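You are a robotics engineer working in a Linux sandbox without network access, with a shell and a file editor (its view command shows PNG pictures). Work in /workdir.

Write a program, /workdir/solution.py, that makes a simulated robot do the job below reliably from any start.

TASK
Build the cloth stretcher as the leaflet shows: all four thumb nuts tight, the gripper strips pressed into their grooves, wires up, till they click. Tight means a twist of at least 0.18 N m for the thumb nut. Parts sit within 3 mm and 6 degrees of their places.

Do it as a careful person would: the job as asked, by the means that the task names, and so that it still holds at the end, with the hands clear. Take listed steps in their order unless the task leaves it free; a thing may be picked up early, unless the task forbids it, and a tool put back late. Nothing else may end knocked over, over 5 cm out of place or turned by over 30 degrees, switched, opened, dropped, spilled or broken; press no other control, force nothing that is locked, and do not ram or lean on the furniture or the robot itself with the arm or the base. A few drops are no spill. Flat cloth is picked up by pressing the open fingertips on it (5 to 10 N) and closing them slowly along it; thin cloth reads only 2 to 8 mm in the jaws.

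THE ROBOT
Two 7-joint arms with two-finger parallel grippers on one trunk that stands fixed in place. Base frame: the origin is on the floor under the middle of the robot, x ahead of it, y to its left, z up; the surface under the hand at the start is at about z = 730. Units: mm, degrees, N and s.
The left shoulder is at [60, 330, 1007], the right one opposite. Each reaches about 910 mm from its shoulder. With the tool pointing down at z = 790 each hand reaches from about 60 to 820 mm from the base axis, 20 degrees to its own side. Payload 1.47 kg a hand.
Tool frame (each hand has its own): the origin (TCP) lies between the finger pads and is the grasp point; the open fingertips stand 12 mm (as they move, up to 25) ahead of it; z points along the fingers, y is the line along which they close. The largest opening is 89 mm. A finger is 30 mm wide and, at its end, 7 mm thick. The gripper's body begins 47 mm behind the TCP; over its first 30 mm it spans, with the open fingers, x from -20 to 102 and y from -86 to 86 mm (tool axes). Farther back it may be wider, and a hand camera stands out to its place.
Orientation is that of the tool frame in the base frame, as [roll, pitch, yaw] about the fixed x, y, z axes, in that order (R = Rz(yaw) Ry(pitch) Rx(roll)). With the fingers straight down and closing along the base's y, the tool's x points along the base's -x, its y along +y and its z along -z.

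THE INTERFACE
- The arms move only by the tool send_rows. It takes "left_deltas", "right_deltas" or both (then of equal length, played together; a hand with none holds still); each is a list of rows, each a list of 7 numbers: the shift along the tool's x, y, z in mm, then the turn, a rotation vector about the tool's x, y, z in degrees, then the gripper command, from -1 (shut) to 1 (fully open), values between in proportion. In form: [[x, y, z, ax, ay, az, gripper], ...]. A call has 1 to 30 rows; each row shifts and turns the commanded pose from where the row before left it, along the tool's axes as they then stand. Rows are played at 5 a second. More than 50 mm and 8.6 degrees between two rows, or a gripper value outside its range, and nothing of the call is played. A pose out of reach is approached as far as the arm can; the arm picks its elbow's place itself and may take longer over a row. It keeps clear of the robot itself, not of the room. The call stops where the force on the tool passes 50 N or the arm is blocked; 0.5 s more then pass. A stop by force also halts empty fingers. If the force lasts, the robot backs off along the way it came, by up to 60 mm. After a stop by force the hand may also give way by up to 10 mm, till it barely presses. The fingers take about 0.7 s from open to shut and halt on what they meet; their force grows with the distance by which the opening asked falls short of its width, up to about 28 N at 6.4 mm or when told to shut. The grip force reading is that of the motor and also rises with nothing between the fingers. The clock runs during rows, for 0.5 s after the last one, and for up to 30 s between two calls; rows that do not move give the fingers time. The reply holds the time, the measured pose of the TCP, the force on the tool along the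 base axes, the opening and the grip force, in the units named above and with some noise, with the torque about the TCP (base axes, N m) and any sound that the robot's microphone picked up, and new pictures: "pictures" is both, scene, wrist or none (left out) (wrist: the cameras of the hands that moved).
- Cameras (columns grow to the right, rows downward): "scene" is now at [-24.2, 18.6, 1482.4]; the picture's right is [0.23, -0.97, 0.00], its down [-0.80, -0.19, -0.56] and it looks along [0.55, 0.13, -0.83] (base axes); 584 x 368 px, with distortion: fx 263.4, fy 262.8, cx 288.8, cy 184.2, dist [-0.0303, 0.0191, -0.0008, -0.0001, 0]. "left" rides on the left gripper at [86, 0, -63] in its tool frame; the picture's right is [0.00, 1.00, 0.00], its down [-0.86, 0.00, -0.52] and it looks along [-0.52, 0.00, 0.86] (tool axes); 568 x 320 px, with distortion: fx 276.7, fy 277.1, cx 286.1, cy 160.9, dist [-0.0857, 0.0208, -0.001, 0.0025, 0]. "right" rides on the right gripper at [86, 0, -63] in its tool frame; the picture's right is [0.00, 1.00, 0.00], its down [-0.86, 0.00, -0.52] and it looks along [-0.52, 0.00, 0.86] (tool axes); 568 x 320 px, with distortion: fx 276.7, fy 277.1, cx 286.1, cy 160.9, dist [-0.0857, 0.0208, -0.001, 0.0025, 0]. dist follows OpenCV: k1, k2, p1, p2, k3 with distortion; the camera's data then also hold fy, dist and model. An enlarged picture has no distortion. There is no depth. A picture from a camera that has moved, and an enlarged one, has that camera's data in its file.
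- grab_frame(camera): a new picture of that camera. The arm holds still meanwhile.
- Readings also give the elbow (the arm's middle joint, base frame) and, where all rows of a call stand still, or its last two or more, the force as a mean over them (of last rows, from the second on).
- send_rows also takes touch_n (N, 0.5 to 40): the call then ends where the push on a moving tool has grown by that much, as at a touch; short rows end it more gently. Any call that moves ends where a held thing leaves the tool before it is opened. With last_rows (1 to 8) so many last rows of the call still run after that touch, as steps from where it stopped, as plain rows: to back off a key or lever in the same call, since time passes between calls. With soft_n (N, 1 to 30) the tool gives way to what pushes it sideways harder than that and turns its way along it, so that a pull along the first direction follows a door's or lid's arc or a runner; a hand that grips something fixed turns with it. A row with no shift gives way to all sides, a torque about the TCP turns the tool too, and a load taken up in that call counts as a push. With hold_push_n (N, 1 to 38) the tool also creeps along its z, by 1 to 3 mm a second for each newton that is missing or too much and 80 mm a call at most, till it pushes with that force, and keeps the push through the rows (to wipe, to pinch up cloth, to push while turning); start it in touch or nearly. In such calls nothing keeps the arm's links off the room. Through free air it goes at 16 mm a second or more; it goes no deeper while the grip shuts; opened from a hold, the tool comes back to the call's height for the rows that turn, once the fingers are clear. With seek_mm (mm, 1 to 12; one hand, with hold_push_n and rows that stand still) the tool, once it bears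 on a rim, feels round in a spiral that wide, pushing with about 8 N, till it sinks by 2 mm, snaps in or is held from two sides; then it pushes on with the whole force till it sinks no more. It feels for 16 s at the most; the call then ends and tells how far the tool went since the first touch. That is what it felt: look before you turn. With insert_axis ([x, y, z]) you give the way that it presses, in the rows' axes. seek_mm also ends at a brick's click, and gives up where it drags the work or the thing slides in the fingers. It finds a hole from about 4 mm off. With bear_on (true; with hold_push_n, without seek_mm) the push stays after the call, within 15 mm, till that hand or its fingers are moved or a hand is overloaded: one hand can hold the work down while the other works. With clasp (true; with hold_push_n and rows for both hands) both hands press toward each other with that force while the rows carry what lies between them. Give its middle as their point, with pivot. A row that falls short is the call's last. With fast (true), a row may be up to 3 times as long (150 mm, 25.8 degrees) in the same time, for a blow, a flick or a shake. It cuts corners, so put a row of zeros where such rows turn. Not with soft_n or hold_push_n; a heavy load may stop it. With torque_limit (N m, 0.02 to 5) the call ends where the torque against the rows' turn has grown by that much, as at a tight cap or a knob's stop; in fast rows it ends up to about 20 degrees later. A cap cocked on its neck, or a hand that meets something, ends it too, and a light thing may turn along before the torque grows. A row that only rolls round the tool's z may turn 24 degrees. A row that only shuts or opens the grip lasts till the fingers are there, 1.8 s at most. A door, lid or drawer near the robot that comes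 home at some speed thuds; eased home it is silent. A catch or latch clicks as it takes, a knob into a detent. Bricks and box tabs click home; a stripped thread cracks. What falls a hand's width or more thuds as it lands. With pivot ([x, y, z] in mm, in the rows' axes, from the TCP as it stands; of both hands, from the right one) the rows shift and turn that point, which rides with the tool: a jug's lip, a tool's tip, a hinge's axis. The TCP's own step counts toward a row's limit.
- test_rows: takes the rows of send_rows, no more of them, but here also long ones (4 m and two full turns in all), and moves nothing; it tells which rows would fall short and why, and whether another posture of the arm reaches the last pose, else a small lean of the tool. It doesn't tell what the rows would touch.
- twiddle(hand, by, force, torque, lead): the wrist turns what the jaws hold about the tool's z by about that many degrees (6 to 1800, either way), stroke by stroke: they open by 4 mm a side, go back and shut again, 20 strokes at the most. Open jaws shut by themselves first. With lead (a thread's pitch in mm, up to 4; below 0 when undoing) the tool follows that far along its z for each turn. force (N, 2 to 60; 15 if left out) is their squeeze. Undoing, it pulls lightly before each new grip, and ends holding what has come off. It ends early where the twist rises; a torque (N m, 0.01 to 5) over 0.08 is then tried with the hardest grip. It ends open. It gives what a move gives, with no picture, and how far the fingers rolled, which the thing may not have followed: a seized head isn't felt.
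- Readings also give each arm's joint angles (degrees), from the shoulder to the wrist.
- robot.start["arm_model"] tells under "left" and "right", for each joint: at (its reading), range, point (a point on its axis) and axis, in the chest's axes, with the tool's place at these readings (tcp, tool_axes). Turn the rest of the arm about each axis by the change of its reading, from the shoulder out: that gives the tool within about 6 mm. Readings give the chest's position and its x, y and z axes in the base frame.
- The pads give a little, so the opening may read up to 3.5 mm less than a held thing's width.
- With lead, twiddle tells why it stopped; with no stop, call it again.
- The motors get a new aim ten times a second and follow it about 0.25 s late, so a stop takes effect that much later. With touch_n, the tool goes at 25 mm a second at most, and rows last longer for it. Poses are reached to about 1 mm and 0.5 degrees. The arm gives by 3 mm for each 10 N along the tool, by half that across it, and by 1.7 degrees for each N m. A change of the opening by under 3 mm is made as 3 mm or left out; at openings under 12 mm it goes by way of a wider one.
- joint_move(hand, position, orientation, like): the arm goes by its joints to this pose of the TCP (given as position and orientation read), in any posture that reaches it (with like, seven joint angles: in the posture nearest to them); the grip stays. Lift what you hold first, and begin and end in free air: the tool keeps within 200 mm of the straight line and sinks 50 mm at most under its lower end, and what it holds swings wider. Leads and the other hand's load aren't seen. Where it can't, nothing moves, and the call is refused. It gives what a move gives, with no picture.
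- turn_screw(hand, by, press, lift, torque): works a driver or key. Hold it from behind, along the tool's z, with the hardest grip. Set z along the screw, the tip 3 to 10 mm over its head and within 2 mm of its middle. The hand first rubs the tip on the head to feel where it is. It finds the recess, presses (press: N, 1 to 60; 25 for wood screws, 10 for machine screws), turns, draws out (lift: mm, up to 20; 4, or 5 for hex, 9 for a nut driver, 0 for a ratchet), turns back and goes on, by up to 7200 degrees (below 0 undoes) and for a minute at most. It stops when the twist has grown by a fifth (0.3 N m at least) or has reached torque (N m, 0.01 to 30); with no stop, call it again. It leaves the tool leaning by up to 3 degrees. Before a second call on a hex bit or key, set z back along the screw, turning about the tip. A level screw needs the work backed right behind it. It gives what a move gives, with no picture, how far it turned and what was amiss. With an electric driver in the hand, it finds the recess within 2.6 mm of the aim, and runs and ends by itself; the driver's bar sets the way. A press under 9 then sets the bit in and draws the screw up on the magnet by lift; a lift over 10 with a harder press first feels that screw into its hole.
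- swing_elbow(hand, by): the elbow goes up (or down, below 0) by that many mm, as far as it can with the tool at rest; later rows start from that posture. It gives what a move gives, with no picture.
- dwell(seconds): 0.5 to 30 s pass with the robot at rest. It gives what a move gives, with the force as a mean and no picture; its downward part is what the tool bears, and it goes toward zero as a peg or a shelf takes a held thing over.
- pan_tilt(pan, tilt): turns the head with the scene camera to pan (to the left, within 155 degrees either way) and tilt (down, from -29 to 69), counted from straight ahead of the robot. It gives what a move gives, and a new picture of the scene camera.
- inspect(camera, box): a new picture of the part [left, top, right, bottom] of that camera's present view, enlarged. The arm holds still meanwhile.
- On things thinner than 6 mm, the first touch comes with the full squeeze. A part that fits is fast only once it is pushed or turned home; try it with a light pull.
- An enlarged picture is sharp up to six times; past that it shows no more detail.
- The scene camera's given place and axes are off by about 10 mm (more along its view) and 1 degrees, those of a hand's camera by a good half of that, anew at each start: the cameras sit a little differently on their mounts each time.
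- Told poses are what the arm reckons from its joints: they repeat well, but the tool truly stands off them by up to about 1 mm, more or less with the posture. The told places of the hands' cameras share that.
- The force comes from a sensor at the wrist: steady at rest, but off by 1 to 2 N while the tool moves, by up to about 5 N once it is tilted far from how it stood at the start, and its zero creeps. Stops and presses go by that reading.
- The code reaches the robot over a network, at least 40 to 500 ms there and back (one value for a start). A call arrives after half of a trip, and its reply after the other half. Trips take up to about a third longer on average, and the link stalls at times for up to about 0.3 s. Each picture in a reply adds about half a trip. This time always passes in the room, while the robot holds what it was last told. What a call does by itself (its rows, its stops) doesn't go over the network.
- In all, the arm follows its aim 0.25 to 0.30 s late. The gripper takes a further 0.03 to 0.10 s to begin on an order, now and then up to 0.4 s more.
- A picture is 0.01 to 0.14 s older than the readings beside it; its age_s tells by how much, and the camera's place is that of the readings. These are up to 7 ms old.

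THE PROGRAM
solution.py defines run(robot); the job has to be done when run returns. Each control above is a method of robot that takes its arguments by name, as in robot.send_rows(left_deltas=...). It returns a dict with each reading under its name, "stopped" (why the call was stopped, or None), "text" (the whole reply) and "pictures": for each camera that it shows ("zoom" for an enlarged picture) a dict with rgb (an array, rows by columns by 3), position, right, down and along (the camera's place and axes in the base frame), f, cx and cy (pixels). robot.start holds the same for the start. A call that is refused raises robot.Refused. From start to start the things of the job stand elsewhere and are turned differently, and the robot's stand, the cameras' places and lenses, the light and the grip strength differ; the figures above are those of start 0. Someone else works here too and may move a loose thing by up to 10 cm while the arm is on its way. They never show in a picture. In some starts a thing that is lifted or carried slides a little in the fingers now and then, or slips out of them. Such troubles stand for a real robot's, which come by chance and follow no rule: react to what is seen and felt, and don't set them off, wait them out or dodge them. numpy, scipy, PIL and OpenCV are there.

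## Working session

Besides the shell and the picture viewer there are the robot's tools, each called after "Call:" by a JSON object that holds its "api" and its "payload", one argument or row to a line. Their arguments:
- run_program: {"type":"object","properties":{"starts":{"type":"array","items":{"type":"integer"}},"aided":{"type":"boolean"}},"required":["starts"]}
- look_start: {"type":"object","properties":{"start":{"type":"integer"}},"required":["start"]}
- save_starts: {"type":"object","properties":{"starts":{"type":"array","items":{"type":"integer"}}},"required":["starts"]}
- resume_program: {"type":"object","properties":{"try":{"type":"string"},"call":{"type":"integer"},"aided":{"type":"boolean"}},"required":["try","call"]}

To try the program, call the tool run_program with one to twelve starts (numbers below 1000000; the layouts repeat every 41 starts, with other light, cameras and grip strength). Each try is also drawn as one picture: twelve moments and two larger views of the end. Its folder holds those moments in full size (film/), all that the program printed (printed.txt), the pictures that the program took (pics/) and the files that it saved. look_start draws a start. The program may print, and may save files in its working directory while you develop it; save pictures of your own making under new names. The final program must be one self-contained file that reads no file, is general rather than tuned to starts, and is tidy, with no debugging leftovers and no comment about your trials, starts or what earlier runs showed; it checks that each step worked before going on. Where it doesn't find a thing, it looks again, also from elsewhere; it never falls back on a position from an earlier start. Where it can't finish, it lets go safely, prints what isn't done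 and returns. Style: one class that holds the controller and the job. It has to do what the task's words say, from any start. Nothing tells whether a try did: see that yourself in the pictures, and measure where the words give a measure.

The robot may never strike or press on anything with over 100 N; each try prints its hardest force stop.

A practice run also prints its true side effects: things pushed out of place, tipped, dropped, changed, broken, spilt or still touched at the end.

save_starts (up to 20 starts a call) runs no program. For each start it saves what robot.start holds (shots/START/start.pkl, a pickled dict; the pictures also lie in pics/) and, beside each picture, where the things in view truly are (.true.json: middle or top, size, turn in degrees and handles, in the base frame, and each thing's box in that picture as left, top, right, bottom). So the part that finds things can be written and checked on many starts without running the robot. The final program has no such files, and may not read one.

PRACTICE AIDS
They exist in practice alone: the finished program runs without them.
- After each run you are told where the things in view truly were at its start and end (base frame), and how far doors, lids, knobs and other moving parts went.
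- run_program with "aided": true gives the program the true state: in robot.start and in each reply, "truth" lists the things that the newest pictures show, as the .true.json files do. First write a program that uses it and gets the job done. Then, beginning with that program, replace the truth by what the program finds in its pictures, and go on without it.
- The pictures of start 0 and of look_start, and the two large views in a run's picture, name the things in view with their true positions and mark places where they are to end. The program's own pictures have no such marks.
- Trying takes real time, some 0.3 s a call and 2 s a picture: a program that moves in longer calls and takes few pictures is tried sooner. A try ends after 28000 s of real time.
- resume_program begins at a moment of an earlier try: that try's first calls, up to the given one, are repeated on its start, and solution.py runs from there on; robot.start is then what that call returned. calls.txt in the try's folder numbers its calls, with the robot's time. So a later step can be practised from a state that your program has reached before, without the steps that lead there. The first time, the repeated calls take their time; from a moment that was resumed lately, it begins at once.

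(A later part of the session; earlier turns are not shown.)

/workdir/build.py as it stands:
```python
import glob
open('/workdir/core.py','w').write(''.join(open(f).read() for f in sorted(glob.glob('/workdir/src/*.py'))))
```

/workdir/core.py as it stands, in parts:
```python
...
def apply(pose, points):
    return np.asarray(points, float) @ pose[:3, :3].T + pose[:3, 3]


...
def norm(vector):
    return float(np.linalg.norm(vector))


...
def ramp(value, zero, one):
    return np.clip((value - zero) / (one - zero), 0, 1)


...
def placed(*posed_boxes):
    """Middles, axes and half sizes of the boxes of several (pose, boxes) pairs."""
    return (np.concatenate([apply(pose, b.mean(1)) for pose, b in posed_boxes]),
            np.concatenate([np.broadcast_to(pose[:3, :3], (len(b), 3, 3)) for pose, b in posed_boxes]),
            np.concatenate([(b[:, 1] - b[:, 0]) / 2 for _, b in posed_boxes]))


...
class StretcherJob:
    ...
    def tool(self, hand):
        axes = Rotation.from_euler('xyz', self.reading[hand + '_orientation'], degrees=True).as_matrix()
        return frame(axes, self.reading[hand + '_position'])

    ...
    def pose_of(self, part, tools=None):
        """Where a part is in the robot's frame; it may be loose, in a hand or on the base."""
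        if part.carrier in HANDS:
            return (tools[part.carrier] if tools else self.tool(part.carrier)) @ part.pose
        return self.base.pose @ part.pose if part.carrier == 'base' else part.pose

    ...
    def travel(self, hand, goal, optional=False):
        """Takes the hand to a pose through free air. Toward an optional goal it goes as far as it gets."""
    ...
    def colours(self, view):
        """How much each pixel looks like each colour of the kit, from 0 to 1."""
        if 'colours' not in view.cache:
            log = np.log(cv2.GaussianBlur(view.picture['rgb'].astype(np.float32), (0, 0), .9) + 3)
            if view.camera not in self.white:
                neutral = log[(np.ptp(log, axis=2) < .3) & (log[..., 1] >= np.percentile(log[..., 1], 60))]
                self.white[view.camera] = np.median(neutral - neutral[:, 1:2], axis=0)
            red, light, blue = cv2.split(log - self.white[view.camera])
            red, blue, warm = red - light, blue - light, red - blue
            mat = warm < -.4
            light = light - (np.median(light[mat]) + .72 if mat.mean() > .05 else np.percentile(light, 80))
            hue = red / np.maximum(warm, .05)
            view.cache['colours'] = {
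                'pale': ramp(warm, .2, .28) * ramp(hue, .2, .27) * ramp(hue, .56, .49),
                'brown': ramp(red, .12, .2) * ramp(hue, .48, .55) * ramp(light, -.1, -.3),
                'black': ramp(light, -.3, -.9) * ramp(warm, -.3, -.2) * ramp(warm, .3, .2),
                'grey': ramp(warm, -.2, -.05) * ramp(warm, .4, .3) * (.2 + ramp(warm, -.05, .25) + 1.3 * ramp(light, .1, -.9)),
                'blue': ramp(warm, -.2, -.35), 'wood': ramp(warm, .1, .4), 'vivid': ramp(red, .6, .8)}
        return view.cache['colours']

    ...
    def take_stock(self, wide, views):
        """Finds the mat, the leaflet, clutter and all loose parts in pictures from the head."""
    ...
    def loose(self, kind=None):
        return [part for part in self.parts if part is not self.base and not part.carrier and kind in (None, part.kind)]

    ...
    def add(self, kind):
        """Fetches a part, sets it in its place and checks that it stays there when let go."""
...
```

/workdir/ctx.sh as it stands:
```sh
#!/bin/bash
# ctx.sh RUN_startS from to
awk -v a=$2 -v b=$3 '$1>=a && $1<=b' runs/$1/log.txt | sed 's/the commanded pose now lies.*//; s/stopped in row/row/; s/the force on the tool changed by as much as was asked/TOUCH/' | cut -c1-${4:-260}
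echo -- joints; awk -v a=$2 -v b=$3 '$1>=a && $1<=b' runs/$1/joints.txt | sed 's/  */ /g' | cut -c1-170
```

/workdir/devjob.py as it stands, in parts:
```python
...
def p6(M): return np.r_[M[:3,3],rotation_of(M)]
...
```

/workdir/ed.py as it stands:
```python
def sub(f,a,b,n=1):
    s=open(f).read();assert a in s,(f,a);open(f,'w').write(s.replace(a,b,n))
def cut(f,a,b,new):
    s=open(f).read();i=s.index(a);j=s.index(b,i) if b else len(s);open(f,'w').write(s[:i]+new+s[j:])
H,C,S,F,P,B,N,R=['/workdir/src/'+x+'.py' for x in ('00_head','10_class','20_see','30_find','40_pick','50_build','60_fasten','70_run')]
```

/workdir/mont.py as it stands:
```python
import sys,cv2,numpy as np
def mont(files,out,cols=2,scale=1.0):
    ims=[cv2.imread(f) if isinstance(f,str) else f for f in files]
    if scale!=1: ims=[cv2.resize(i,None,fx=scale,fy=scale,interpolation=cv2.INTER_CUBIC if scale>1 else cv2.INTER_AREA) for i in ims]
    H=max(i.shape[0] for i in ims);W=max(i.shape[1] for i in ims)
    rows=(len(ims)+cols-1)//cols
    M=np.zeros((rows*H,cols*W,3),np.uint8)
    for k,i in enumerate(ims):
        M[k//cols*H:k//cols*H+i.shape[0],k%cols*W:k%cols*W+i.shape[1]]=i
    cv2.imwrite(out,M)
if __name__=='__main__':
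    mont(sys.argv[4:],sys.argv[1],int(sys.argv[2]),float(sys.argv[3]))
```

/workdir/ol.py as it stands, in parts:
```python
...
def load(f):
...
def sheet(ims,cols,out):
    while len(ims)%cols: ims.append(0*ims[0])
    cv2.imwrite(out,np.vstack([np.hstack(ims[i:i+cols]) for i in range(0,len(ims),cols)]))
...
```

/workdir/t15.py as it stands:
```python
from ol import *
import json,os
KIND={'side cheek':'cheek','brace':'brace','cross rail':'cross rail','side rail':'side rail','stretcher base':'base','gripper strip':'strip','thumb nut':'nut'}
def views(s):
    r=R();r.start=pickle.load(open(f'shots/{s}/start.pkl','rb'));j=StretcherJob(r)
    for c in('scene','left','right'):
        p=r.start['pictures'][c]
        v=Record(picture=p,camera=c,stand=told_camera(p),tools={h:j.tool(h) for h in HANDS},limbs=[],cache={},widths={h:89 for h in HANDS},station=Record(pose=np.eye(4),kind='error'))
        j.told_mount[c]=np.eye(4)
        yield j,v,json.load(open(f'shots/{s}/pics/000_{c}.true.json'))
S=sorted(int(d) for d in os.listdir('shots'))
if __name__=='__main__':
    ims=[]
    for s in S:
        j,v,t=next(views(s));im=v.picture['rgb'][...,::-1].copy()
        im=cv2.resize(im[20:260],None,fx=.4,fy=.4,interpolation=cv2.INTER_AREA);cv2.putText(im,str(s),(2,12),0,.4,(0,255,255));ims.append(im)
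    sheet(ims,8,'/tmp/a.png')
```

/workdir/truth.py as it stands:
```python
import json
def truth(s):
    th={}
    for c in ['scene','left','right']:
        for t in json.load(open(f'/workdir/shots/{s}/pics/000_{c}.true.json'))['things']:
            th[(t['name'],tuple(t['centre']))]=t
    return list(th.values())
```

```bash
cd /workdir && ls runs/028_start13/ov | head -40 | tr '\n' ' '; sed -n 70,92p runs/028_start13/calls.txt | cut -c1-200; python3 mont.py /tmp/a.png 3 1 runs/028_start13/ov/0079_feel_0.jpg runs/028_start13/ov/0070_id_*.jpg $(ls runs/028_start13/film/* | tail -5)
```

```text
0045_stock_0.jpg 0045_stock_1.jpg 0045_stock_2.jpg 0045_stock_3.jpg 0045_stock_4.jpg 0045_stock_5.jpg 0045_stock_6.jpg 0045_stock_7.jpg 0049_id_0.jpg 0049_id_1.jpg 0056_feel_0.jpg 0058_feel_0.jpg 0070_id_0.jpg 0070_id_1.jpg 0079_feel_0.jpg 70 102.0 s inspect
71 107.1 s send_rows
72 110.3 s send_rows
73 111.2 s send_rows
74 111.3 s grab_frame
75 112.7 s send_rows
76 114.7 s send_rows
77 115.8 s send_rows
78 117.6 s send_rows
79 117.7 s grab_frame
80 120.9 s send_rows
81 121.7 s send_rows
82 122.9 s send_rows
83 123.9 s send_rows
84 125.9 s send_rows
85 128.7 s joint_move
86 130.2 s send_rows
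87 136.5 s send_rows
88 137.3 s send_rows
89 138.7 s send_rows
90 140.0 s send_rows
91 141.4 s send_rows
92 142.8 s send_rows
```

View /tmp/a.png

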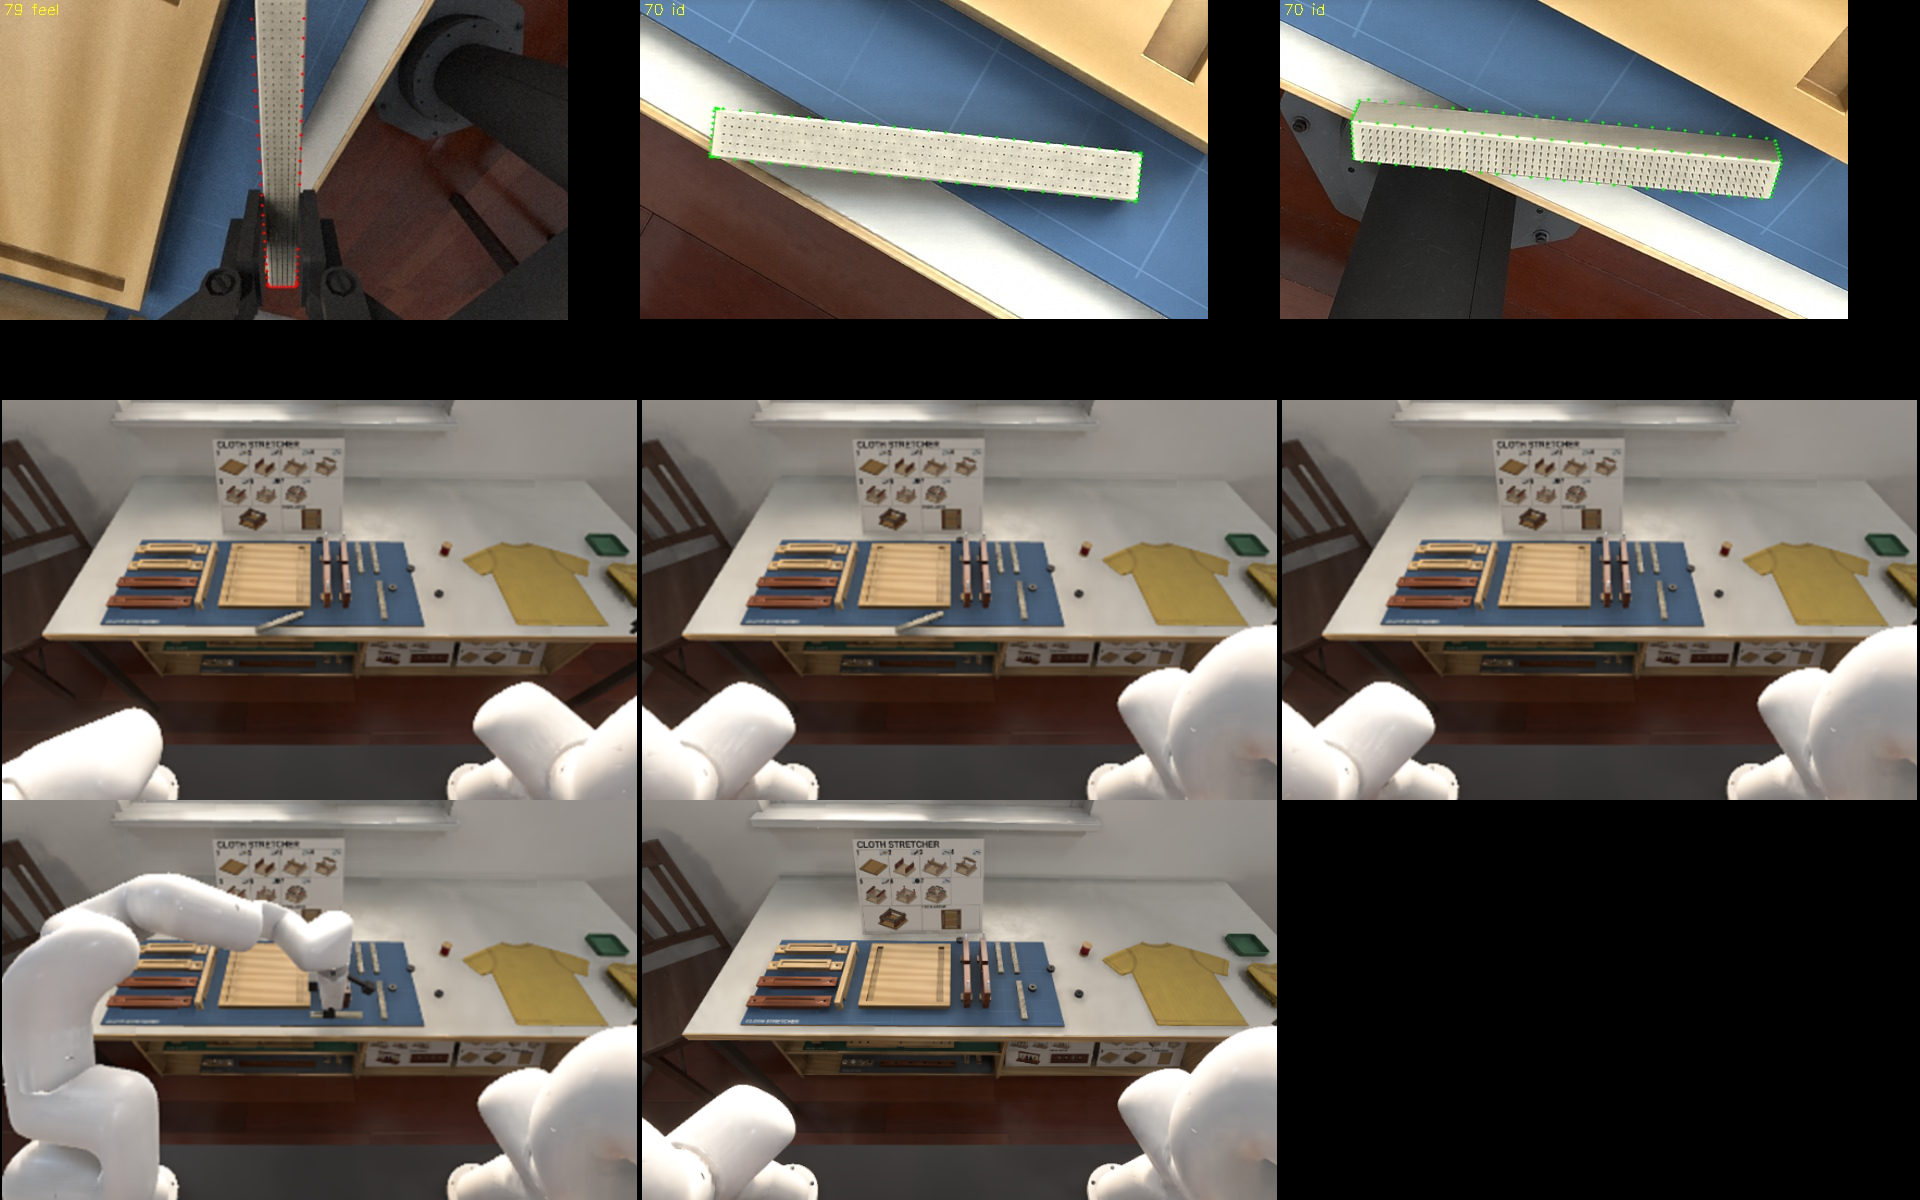

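```bash
cd /workdir && cat > /tmp/q.py <<'E'
from ol import *
from truth import truth
f=sorted(glob.glob('runs/028_start13/st/*travel.pkl'));print(f)
j,V=load(f[0]);hand,goal=j.failed
print(p6(goal),p6(j.tool(hand)),j.reading['left_ft_force'],j.reading['left_torque'])
for p in j.parts: print(p.kind,p6(p.pose),p.sure,p.carrier,gap(placed(*j.arm(hand,goal)),placed((j.pose_of(p),p.shape.bulk))))
for t in truth(13):
    if 'cheek' in t['name']: print(t)
print(p6(j.mat.pose))
E
PYTHONPATH=. python3 /tmp/q.py; cat runs/028_start13/printed.txt; python3 mont.py /tmp/a.png 1 2 $(ls runs/028_start13/film/* | tail -2 | head -1)
```

```text
Stopped: there is no room to lay the strip down.
While leaving: there is no room to lay the strip down.
Not done: 2 x cheek, 1 x brace, 2 x cross rail, 2 x side rail, 4 x nut, 4 x strip.Traceback (most recent call last):
  File "/tmp/q.py", line 1, in <module>
    from ol import *
  File "/workdir/ol.py", line 4, in <module>
    from devjob import *
  File "/workdir/devjob.py", line 4, in <module>
    import core
  File "/workdir/core.py", line 10, in <module>
    import cv2
ModuleNotFoundError: No module named 'cv2'
```

```bash
cd /workdir && echo $PYTHONPATH; cp /tmp/q.py q.py; python3 q.py
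```

```text
['runs/028_start13/st/0080_travel.pkl', 'runs/028_start13/st/0087_travel.pkl']
[ 501.19  -38.69  790.86  126.91 -127.61    0.03] [ 501.9   -39.    802.6  -126.73  127.62   -0.  ] [-0.4, -0.1, 1.1] [0.05, -0.04, 0.01]
base [662.59 139.98 738.65   0.     0.    -0.27] True None 22.517567337370963
cheek [651.62 -92.14 738.5    0.11   0.05  -0.35] False None 21.779007410656227
side rail [549.74 469.32 737.87   0.    -0.24  89.84] False None 60.0
side rail [626.08 469.82 736.63   0.12  -0.32  89.94] False None 60.0
cross rail [702.   469.95 736.02   0.56  -0.25  90.17] False None 60.0
cross rail [775.57 468.55 737.74   0.48  -0.05  90.04] False None 60.0
strip [ 562.88 -198.04  738.49   -1.13    0.33   -0.43] False None 60.0
strip [ 740.13 -198.93  738.45   -0.55   -0.65   -0.2 ] False None 60.0
strip [ 738.94 -148.52  739.79    0.04   -0.58   -0.23] False None 60.0
nut [ 586.85 -377.11  732.85  -20.47   -4.4    44.04] False None 60.0
nut [ 695.4  -311.76  731.07    0.68    0.87   39.84] False None 60.0
nut [830.28 -23.18 731.48   0.54   0.87  59.53] False None 60.0
nut [ 608.87 -237.59  736.77    1.69    0.18  135.62] False None 60.0
brace [652.56 322.81 738.2   -0.21  -0.19  -0.46] False None 60.0
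strip [ 20.39   0.01  32.16   0.   179.96   0.  ] True left -1.4924938100412835
{'name': 'side cheek', 'centre': [652.0, -38.0, 788.0], 'size': [230.0, 18.0, 100.0], 'yaw': 0.0, 'tilt': 0, 'foot_top_z': [738.0, 838.0], 'box': [533, 163, 582, 290]}
{'name': 'side cheek', 'centre': [652.0, -92.0, 788.0], 'size': [230.0, 18.0, 100.0], 'yaw': 0.0, 'tilt': 0, 'foot_top_z': [738.0, 838.0], 'box': [494, 163, 582, 291]}
[652.15 140.08 730.72   0.     0.    -0.31]
```

```bash
cd /workdir && cat > e5.py <<'E'
from ed import *
cut(F,"            log = np.log(cv2.GaussianBlur(view.picture","        return view.cache['colours']","""            smooth = cv2.GaussianBlur(view.picture['rgb'].astype(np.float32), (0, 0), .9)
            log, glare = np.log(smooth + 3), ramp(smooth[..., 0], 215, 250)
            if view.camera not in self.white:
                neutral = log[(np.ptp(log, axis=2) < .3) & (log[..., 1] >= np.percentile(log[..., 1], 60))]
                self.white[view.camera] = np.median(neutral - neutral[:, 1:2], axis=0)
            red, light, blue = cv2.split(log - self.white[view.camera])
            red, warm = red - light, red - blue
            mat = warm < -.4
            light = light - (np.median(light[mat]) + .72 if mat.mean() > .05 else np.percentile(light, 80))
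            reddish = ramp(red - .52 * warm, -.012, .012)
            view.cache['colours'] = {
                'pale': ramp(warm + .16 * glare, .2, .28) * ramp(red - .33 * warm + .05 * glare, -.085, -.045) * (1 - reddish),
                'brown': ramp(red, .07, .15) * reddish * ramp(light, .45, .15),
                'black': ramp(light, -.1, -.7) * ramp(warm, -.3, -.2) * ramp(warm, .3, .2),
                'grey': ramp(warm, -.2, -.05) * ramp(warm, .4, .3) * (.2 + ramp(warm, -.05, .25) + 1.3 * ramp(light, .1, -.9)),
                'blue': ramp(warm, -.2, -.35), 'wood': ramp(warm, .1, .4), 'vivid': ramp(red, .6, .8)}
""")
E
python3 e5.py; python3 build.py; python3 t17.py | cut -c1-220; cat > t18.py <<'E'
from t15 import *
ims=[]
for s,c in [(4103,0),(13,0),(44,0),(17,1),(56,1),(89,1)]:
    j,v,t=list(views(s))[c];C=j.colours(v)
    ims+=[cv2.resize(x,(480,290),interpolation=cv2.INTER_AREA) for x in [v.picture['rgb'][...,::-1].copy()]+[np.dstack([np.uint8(255*C[k].clip(0,1))]*3) for k in('pale','brown','black')]]
sheet(ims,4,'/tmp/a.png')
E
python3 t18.py
```

```text
base 92 [1. 1. 1. 1. 1. 1. 1.] [(0, 's', 1.0), (1, 's', 1.0), (1, 'r', 1.0), (2, 'l', 1.0), (3, 'l', 1.0), (4, 's', 1.0), (6, 's', 1.0)]
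cheek 194 [0.56 0.79 0.93 0.94 0.99 1.   1.  ] [(4103, 's', 0.56), (13, 's', 0.69), (4103, 's', 0.71), (13, 's', 0.74), (93, 'r', 0.8), (41, 'l', 0.86), (93, 'r', 0.89)]
brace 104 [0.06 0.41 0.82 0.87 1.   1.   1.  ] [(4103, 's', 0.06), (17, 'l', 0.38), (16, 'l', 0.39), (95, 'l', 0.67), (4106, 's', 0.67), (4109, 's', 0.82), (89, 'l', 0.82)]
cross rail 59 [0.7  0.88 0.97 0.98 1.   1.   1.  ] [(4103, 's', 0.7), (4108, 'l', 0.86), (49, 'l', 0.97), (12, 's', 0.97), (101, 's', 0.98), (89, 'l', 0.98), (56, 'l', 0.98)]
side rail 191 [0.93 1.   1.   1.   1.   1.   1.  ] [(96, 'l', 0.93), (4118, 'l', 0.99), (18, 'l', 0.99), (56, 'l', 0.99), (59, 'l', 1.0), (0, 'l', 1.0), (0, 'l', 1.0)]
nut 493 [0.18 0.69 0.82 0.91 1.   1.   1.  ] [(4, 'l', 0.18), (4103, 's', 0.3), (3, 's', 0.43), (4103, 's', 0.47), (4112, 's', 0.51), (4109, 's', 0.53), (85, 's', 0.53)]
strip 454 [0.   0.06 0.13 0.83 1.   1.   1.  ] [(8, 'l', 0.0), (10, 'l', 0.0), (51, 'l', 0.0), (90, 'l', 0.0), (92, 'l', 0.0), (4110, 'l', 0.0), (82, 'l', 0.04)]
shirt 9 [0.   0.   0.   0.   0.   0.08 0.4 ] [(12, 'r', 0.0), (16, 'r', 0.0), (54, 's', 0.0), (54, 'r', 0.0), (98, 'r', 0.0), (4112, 'r', 0.0), (95, 'r', 0.0)]
```

View /tmp/a.png

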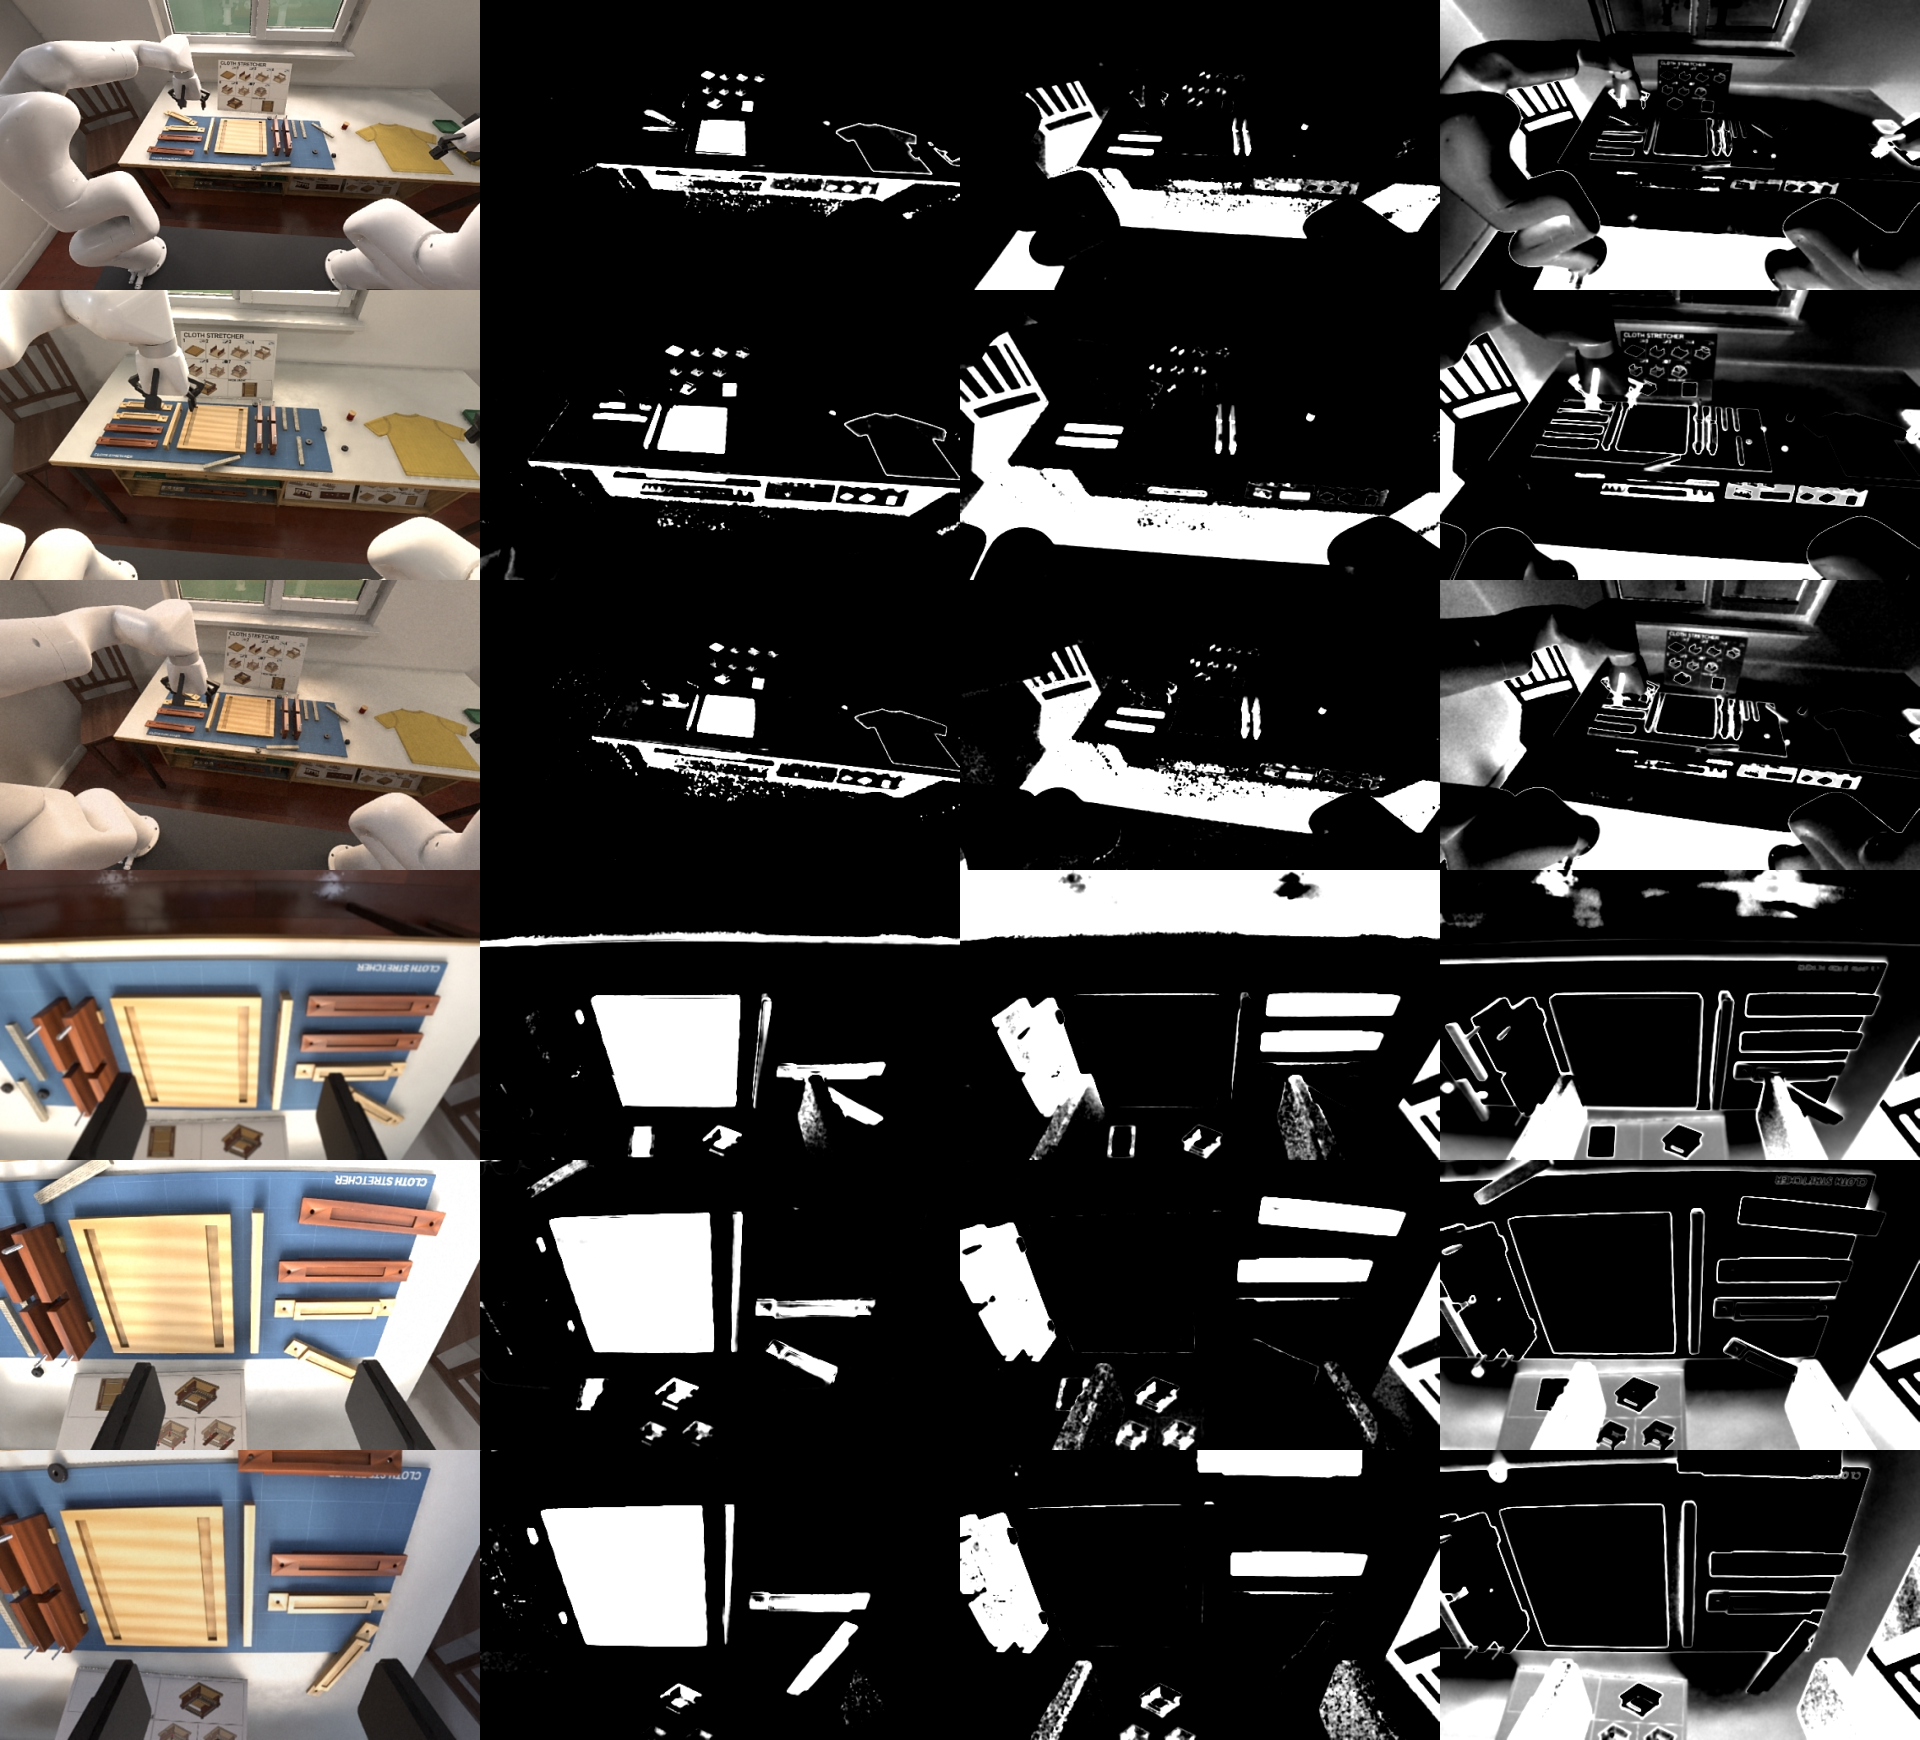

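```bash
cd /workdir && cat > q.py <<'E'
from t15 import *
rows=pickle.load(open('/tmp/col.pkl','rb'))
W={}
for s,c,k,L,C in rows:
    if k in('brace','cross rail') and C['pale']<.85:
        j,v,t=[x for x in views(s) if x[1].camera==c][0];j.colours(v);w=j.white[c]
        m=np.median(L,0);print(s,c,k,C['pale'],np.exp(m+w)-3,'warm',m[0]-m[2],'red',m[0]-m[1],w,'table',np.percentile(v.picture['rgb'][...,1],[90,99]))
E
python3 q.py
```

```text
16 left brace 0.39354607462882996 [254.27 245.79 213.01] warm 0.06524801 red -0.04080057 [ 0.07  0.   -0.04] table [224. 249.]
17 left brace 0.384888231754303 [254.35 253.73 216.9 ] warm 0.067248344 red -0.031813145 [ 0.03  0.   -0.06] table [240. 255.]
89 left brace 0.8219020366668701 [240.3  229.49 191.31] warm 0.2136817 red 0.027055264 [0.02 0.   0.01] table [212. 239.]
95 left brace 0.6655929088592529 [254.05 253.57 225.6 ] warm 0.11780691 red 0.0027518272 [-0.  0. -0.] table [249. 255.]
4103 scene brace 0.06080308556556702 [242.79 233.85 206.14] warm 0.029933453 red -0.028858185 [ 0.07  0.   -0.07] table [217. 255.]
4103 scene cross rail 0.6966512203216553 [230.27 205.58 159.48] warm 0.2300787 red 0.045936108 [ 0.07  0.   -0.07] table [217. 255.]
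4106 scene brace 0.6659046411514282 [218.26 207.39 178.74] warm 0.23480415 red 0.069736004 [-0.02  0.    0.02] table [193. 239.]
4109 scene brace 0.818651556968689 [239.42 225.42 192.82] warm 0.16231394 red 0.035337925 [ 0.02  0.   -0.03] table [214. 250.]
```

```bash
cd /workdir && python3 - <<'E'
from ed import *
sub(F,"cv2.split(log - self.white[view.camera])","cv2.split(log - self.white[view.camera] * (1 - glare[..., None]))")
sub(F,"ramp(smooth[..., 0], 215, 250)","ramp(smooth[..., 0], 205, 250)")
E
python3 build.py; python3 t17.py | cut -c1-220 | head -4
cat > t19.py <<'E'
"""stock regression on the first stock pickle of each start"""
from ol import *
from truth import truth
import re,multiprocessing as mp
KIND={'side cheek':'cheek','brace':'brace','cross rail':'cross rail','side rail':'side rail','gripper strip':'strip','thumb nut':'nut'}
F={}
for d in sorted(glob.glob('runs/*_start*')):
    fs=sorted(glob.glob(d+'/st/*stock.pkl'));s=int(d.split('start')[1])
    if fs and int(d[5:8])>=22 and int(fs[0].split('/')[-1][:4])<70: F[s]=fs[0]
def one(s):
    j,V=load(F[s]);j.note=lambda *a:0
    j.white={};j.colours(V[0])
    j.take_stock(V[0],V[1:]);out=[]
    T=[t for t in truth(s%41) if t['name'] in KIND];used=set()
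    for t in T:
        c=[(norm(apply(p.pose,p.shape.middle)[:2]-t['centre'][:2]),id(p),p) for p in j.loose(KIND[t['name']])]
        if not c or min(c)[0]>15: out.append(f"MISS {t['name']}{t['centre']}")
        else:
            used.add(min(c)[1])
            if min(c)[0]>5 or min(c)[2].score<.6: out.append(f"{KIND[t['name']]} e{min(c)[0]:.0f} s{min(c)[2].score:.2f}")
    out+=[f"FALSE {p.kind}{apply(p.pose,p.shape.middle)[:2].round()}{p.score:.2f}" for p in j.loose() if id(p) not in used]
    return f"{s} {len(T)} fx{len(j.fixtures)} "+'; '.join(out)
if __name__=='__main__':
    cv2.setNumThreads(1)
    with mp.Pool(2) as P:
        for r in P.imap(one,[int(a) for a in sys.argv[1:]] or sorted(F)): print(r,flush=True)
E
time OMP_NUM_THREADS=1 OPENBLAS_NUM_THREADS=1 python3 t19.py
```

```text
base 92 [1. 1. 1. 1. 1. 1. 1.] [(0, 's', 1.0), (1, 's', 1.0), (1, 'r', 1.0), (2, 'l', 1.0), (3, 'l', 1.0), (4, 's', 1.0), (6, 's', 1.0)]
cheek 194 [0.77 0.85 0.93 0.94 0.99 1.   1.  ] [(4103, 's', 0.77), (13, 's', 0.8), (93, 'r', 0.8), (4103, 's', 0.81), (13, 's', 0.86), (41, 'l', 0.86), (93, 'r', 0.89)]
brace 104 [0.62 0.77 0.92 0.94 1.   1.   1.  ] [(4103, 's', 0.62), (95, 'l', 0.66), (4106, 's', 0.76), (89, 'l', 0.88), (93, 's', 0.89), (48, 's', 0.92), (42, 's', 0.92)]
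cross rail 59 [0.91 0.95 0.97 0.98 1.   1.   1.  ] [(4108, 'l', 0.91), (4103, 's', 0.94), (12, 's', 0.97), (49, 'l', 0.97), (101, 's', 0.98), (18, 's', 0.98), (4108, 's', 0.98)]
0 15 fx3 nut e7 s0.74; nut e6 s0.73
1 15 fx3 strip e6 s0.83
2 15 fx3 nut e7 s0.78; nut e10 s0.73
3 15 fx3 nut e6 s0.73; nut e8 s1.00; strip e5 s0.98
4 15 fx3 nut e6 s0.67
5 15 fx3 cross rail e6 s0.98; nut e10 s0.72; nut e10 s0.74
6 15 fx3 cross rail e6 s0.93; nut e8 s0.79
7 15 fx3 cross rail e6 s0.97; nut e6 s0.71; nut e8 s0.58
8 15 fx3 cross rail e6 s0.98; nut e6 s0.55; MISS gripper strip[210.0, -221.0, 738.0]; FALSE strip[ 206. -257.]0.50
9 15 fx3 cross rail e11 s0.98; nut e5 s0.74; nut e6 s1.00; MISS gripper strip[408.0, -191.0, 738.0]; FALSE strip[848. 372.]0.57
10 15 fx3 nut e13 s0.79; nut e8 s0.68; MISS thumb nut[755.0, -162.0, 745.0]; FALSE nut[421. 532.]0.53
11 15 fx3 
12 15 fx3 nut e6 s0.76
13 15 fx3 cross rail e6 s0.99; nut e9 s1.00; nut e6 s1.00; nut e10 s0.69
14 15 fx3 
15 15 fx3 cross rail e10 s0.97
16 15 fx3 nut e8 s0.62
18 15 fx3 nut e9 s0.56; MISS gripper strip[310.0, -298.0, 738.0]; FALSE strip[ 300. -270.]0.75
19 15 fx3 nut e6 s0.74; nut e6 s1.00; nut e6 s1.00
real	1m21.722s
user	2m30.872s
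sys	0m4.857s
```

```bash
cd /workdir && ./ctx.sh 028_start18 385 470 200 | grep -v "^-- joints" | grep -v " left \[\| right \[" | head -40; echo; ./ctx.sh 028_start19 868 915 200 | grep -v " left \[\| right \[" | head -24; ls runs/028_start18/ov | awk -F_ '$1>390 && $1<450 && $2=="id"' | tr '\n' ' '; ls runs/028_start19/ov | awk -F_ '$1>876 && $1<930 && $2=="id"' | tr '\n' ' '
```

```text
391 t650 feel {share=0.77 count=94} moved [-0.33 -0.02 -0.31 -0.01 0.02 0. ]
391 t650 taken w 26.00
392 t654  > send_rows {'fast': True} heard: thud | row 11 (right hand): the held thing left the tool; the commanded pose is now the measured one
392 t654 TROUBLE the nut slipped out of the fingers
404 t659 seated? nut {share=0.38 count=99} 0.08
404 t659 seated? nut {share=0.40 count=101} 0.01
404 t659 seated? nut {share=0.25 count=113} 0.03
404 t659 stock 3.70 st[ 590 -300]0.99 st[ 590 -249]0.99 st[ 820 -236]0.98 st[ 297 -245]0.67 nu[ 415 -482]1.00 nu[ 473 -206]0.99 nu[ 625 -420]0.73 3
404 t659 room cpu 0.00
404 t659 ADD nut cpu 73.29 real 535.29
408 t672 identify {kind=nut pose=[ 473.66 -205.32  751.77  180.      0.72   -0.  ] tint=0.82} {share=0.92 count=215} tilt 180.00
408 t672 ASIDE nut
408 t672 way_down cpu 0.40
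408 t672 take nut {hand=right grasp={tool=[   7.32    7.44  -14.73   68.95   28.89 -119.43] cost=6.50} opening=40.00 cost=7.49}
409 t680 UNWIND left (-16.00 -35.10 -30.90 134.70 -17.40 76.90 17.10)
419 t693 feel {share=0.77 count=104} moved [-1.17 0.36 -0.68 -0.03 0.03 -0.04]
419 t693 taken w 24.40
421 t698 feel {share=0.95 count=104} moved [-0.11 0.2 -0.15 -0. 0. -0. ]
423 t701  > send_rows {'touch_n': 3} row 6 (right hand): TOUCH; 
425 t704 aside True
426 t709 UNWIND right (-26.50 -32.00 -23.00 135.20 -12.40 75.10 12.00)
433 t719 identify {kind=nut pose=[346.44  -2.51 750.3   82.61  21.93  27.6 ] tint=0.75} {share=0.61 count=188} tilt 84.41
433 t719 ASIDE nut
433 t719 way_down cpu 0.07
433 t719 take nut {hand=right grasp={tool=[  0.75  19.95   1.52  36.3  -37.69  82.31] cost=4.96} opening=33.00 cost=7.66}
441 t738 feel {share=0.56 count=88} moved [ 0.38 0.02 0.69 -0.01 -0.56 -0.03]
441 t738 taken w 25.20
443 t740 feel {share=0.54 count=88} moved [ 0.1 0. 0.12 -0. -0. 0. ]
445 t743  > send_rows {'touch_n': 3} row 6 (right hand): TOUCH; 
447 t746 aside True
451 t751 identify {kind=nut pose=[343.82  -4.93 751.11  82.88  37.24  46.54] tint=0.86} {share=0.91 count=207} tilt 87.60
451 t751 ASIDE nut
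451 t751 way_down cpu 0.07
451 t751 take nut {hand=right grasp={tool=[  2.35  25.67   9.01  50.11 -54.9   73.73] cost=2.84} opening=40.00 cost=3.73}
451 t751 UNWIND right (-36.40 56.40 98.20 141.70 -78.10 70.50 -3.50)
461 t770 feel {share=0.69 count=88} moved [-0. 0.03 0.01 -0. -0. 0.01]
461 t770 taken w 24.00
461 t770 UNWIND right (-47.80 -39.30 105.80 135.30 22.90 38.20 78.70)
466 t782 feel {share=0.71 count=88} moved [ 0.01 0.01 0.02 -0. -0.01 0.01]
468 t785  > send_rows {'touch_n': 3} row 6 (right hand): TOUCH; 

868 t1681 identify {kind=strip pose=[ 741.06 -345.97  738.16   -0.     -0.      0.15] tint=0.97} {share=0.87 count=177} tilt 0.00
868 t1681 take strip {hand=right grasp={tool=[-25.18   0.    34.67 179.01  -0.    18.82] cost=0.86} opening=30.00 cost=1.67}
875 t1691 feel {share=0.78 count=54} moved [-0.93 -0.34 -0.07 -0.05 -0.87 -0.05]
875 t1691 taken w 15.60
876 t1694  > send_rows {'fast': True} heard: thud | row 9 (right hand): the held thing left the tool; the commanded pose is now the measured one
876 t1694 TROUBLE the strip slipped out of the fingers
879 t1699 UNWIND right (-160.90 55.60 130.10 131.70 -39.40 91.20 39.00)
891 t1705 seated? strip {share=0.51 count=88} 0.75
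891 t1705 stock 2.59 st[ 757 -220]0.97 3
891 t1705 room cpu 0.18
891 t1705 ADD strip cpu 136.95 real 1487.35
895 t1717 identify {kind=strip pose=[ 750.67 -222.25  747.07   11.28   52.95  159.19] tint=0.96} {share=0.69 count=207} tilt 37.36
895 t1717 ASIDE strip
895 t1717 way_down cpu 0.17
895 t1717 aside False
895 t1717 TROUBLE there is no way to take the strip to its place
898 t1726 UNWIND right (-15.80 -34.90 -31.00 134.80 -17.70 76.80 17.20)
910 t1730 seated? strip {share=0.51 count=88} 0.75
910 t1730 stock 2.58 st[ 759 -220]0.81 3
910 t1730 room cpu 0.31
910 t1730 ADD strip cpu 145.65 real 1506.91
914 t1743 identify {kind=strip pose=[ 750.92 -222.25  746.56    9.87   52.74  159.05] tint=0.94} {share=0.64 count=206} tilt 37.07
914 t1743 ASIDE strip
914 t1743 way_down cpu 0.17
0408_id_0.jpg 0408_id_1.jpg 0433_id_0.jpg 0433_id_1.jpg 0895_id_0.jpg 0895_id_1.jpg 0914_id_0.jpg 0914_id_1.jpg 
```

```bash
cd /workdir && grep -E "identify|TROUBLE|aside F|ADD" runs/028_start18/log.txt | awk '$1>455' | head -14 | cut -c1-170; python3 mont.py /tmp/a.png 3 1 runs/028_start18/ov/0408_id_1.jpg runs/028_start18/ov/0433_id_*.jpg $(ls runs/028_start18/ov/*_id_* | tail -1) runs/028_start19/ov/0895_id_*.jpg
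```

```text
477 t802 identify {kind=nut pose=[342.37 -10.35 750.81  72.69  67.83  64.65] tint=0.86} {share=0.81 count=158} tilt 92.24
499 t841 identify {kind=nut pose=[344.17  -9.28 750.25  66.58  71.26  65.42] tint=0.84} {share=0.97 count=113} tilt 90.42
499 t841 TROUBLE there is no way to take the nut to its place
515 t861 identify {kind=nut pose=[360.46  -9.29 748.59  63.77 -68.58 -69.42] tint=0.72} {share=0.73 count=186} tilt 86.22
515 t861 ADD nut cpu 98.36 real 647.84
520 t874 identify {kind=nut pose=[343.61 -10.27 750.57  68.95  66.87  71.39] tint=0.86} {share=0.90 count=171} tilt 87.88
542 t913 identify {kind=nut pose=[343.43 -11.63 751.21  69.12  69.03  66.01] tint=0.80} {share=0.99 count=148} tilt 90.44
563 t948 identify {kind=nut pose=[344.21 -10.28 750.36  64.57  69.64  69.03] tint=0.84} {share=0.87 count=172} tilt 87.45
581 t979 identify {kind=nut pose=[342.92 -13.42 751.45  66.96  72.59  69.85] tint=0.78} {share=0.98 count=146} tilt 90.54
600 t1014 identify {kind=nut pose=[344.44 -11.97 750.74  72.4   69.75  71.07] tint=0.80} {share=0.87 count=182} tilt 91.78
600 t1014 TROUBLE there is no way to take the nut to its place
616 t1035 identify {kind=nut pose=[345.73 -10.7  749.13  66.65  68.34  69.67] tint=0.80} {share=0.77 count=186} tilt 87.74
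616 t1035 ADD nut cpu 118.66 real 741.31
624 t1051 identify {kind=nut pose=[ 414.93 -482.06  729.55   -0.     -0.     -0.12] tint=1.00} {share=0.66 count=151} tilt 0.00
```

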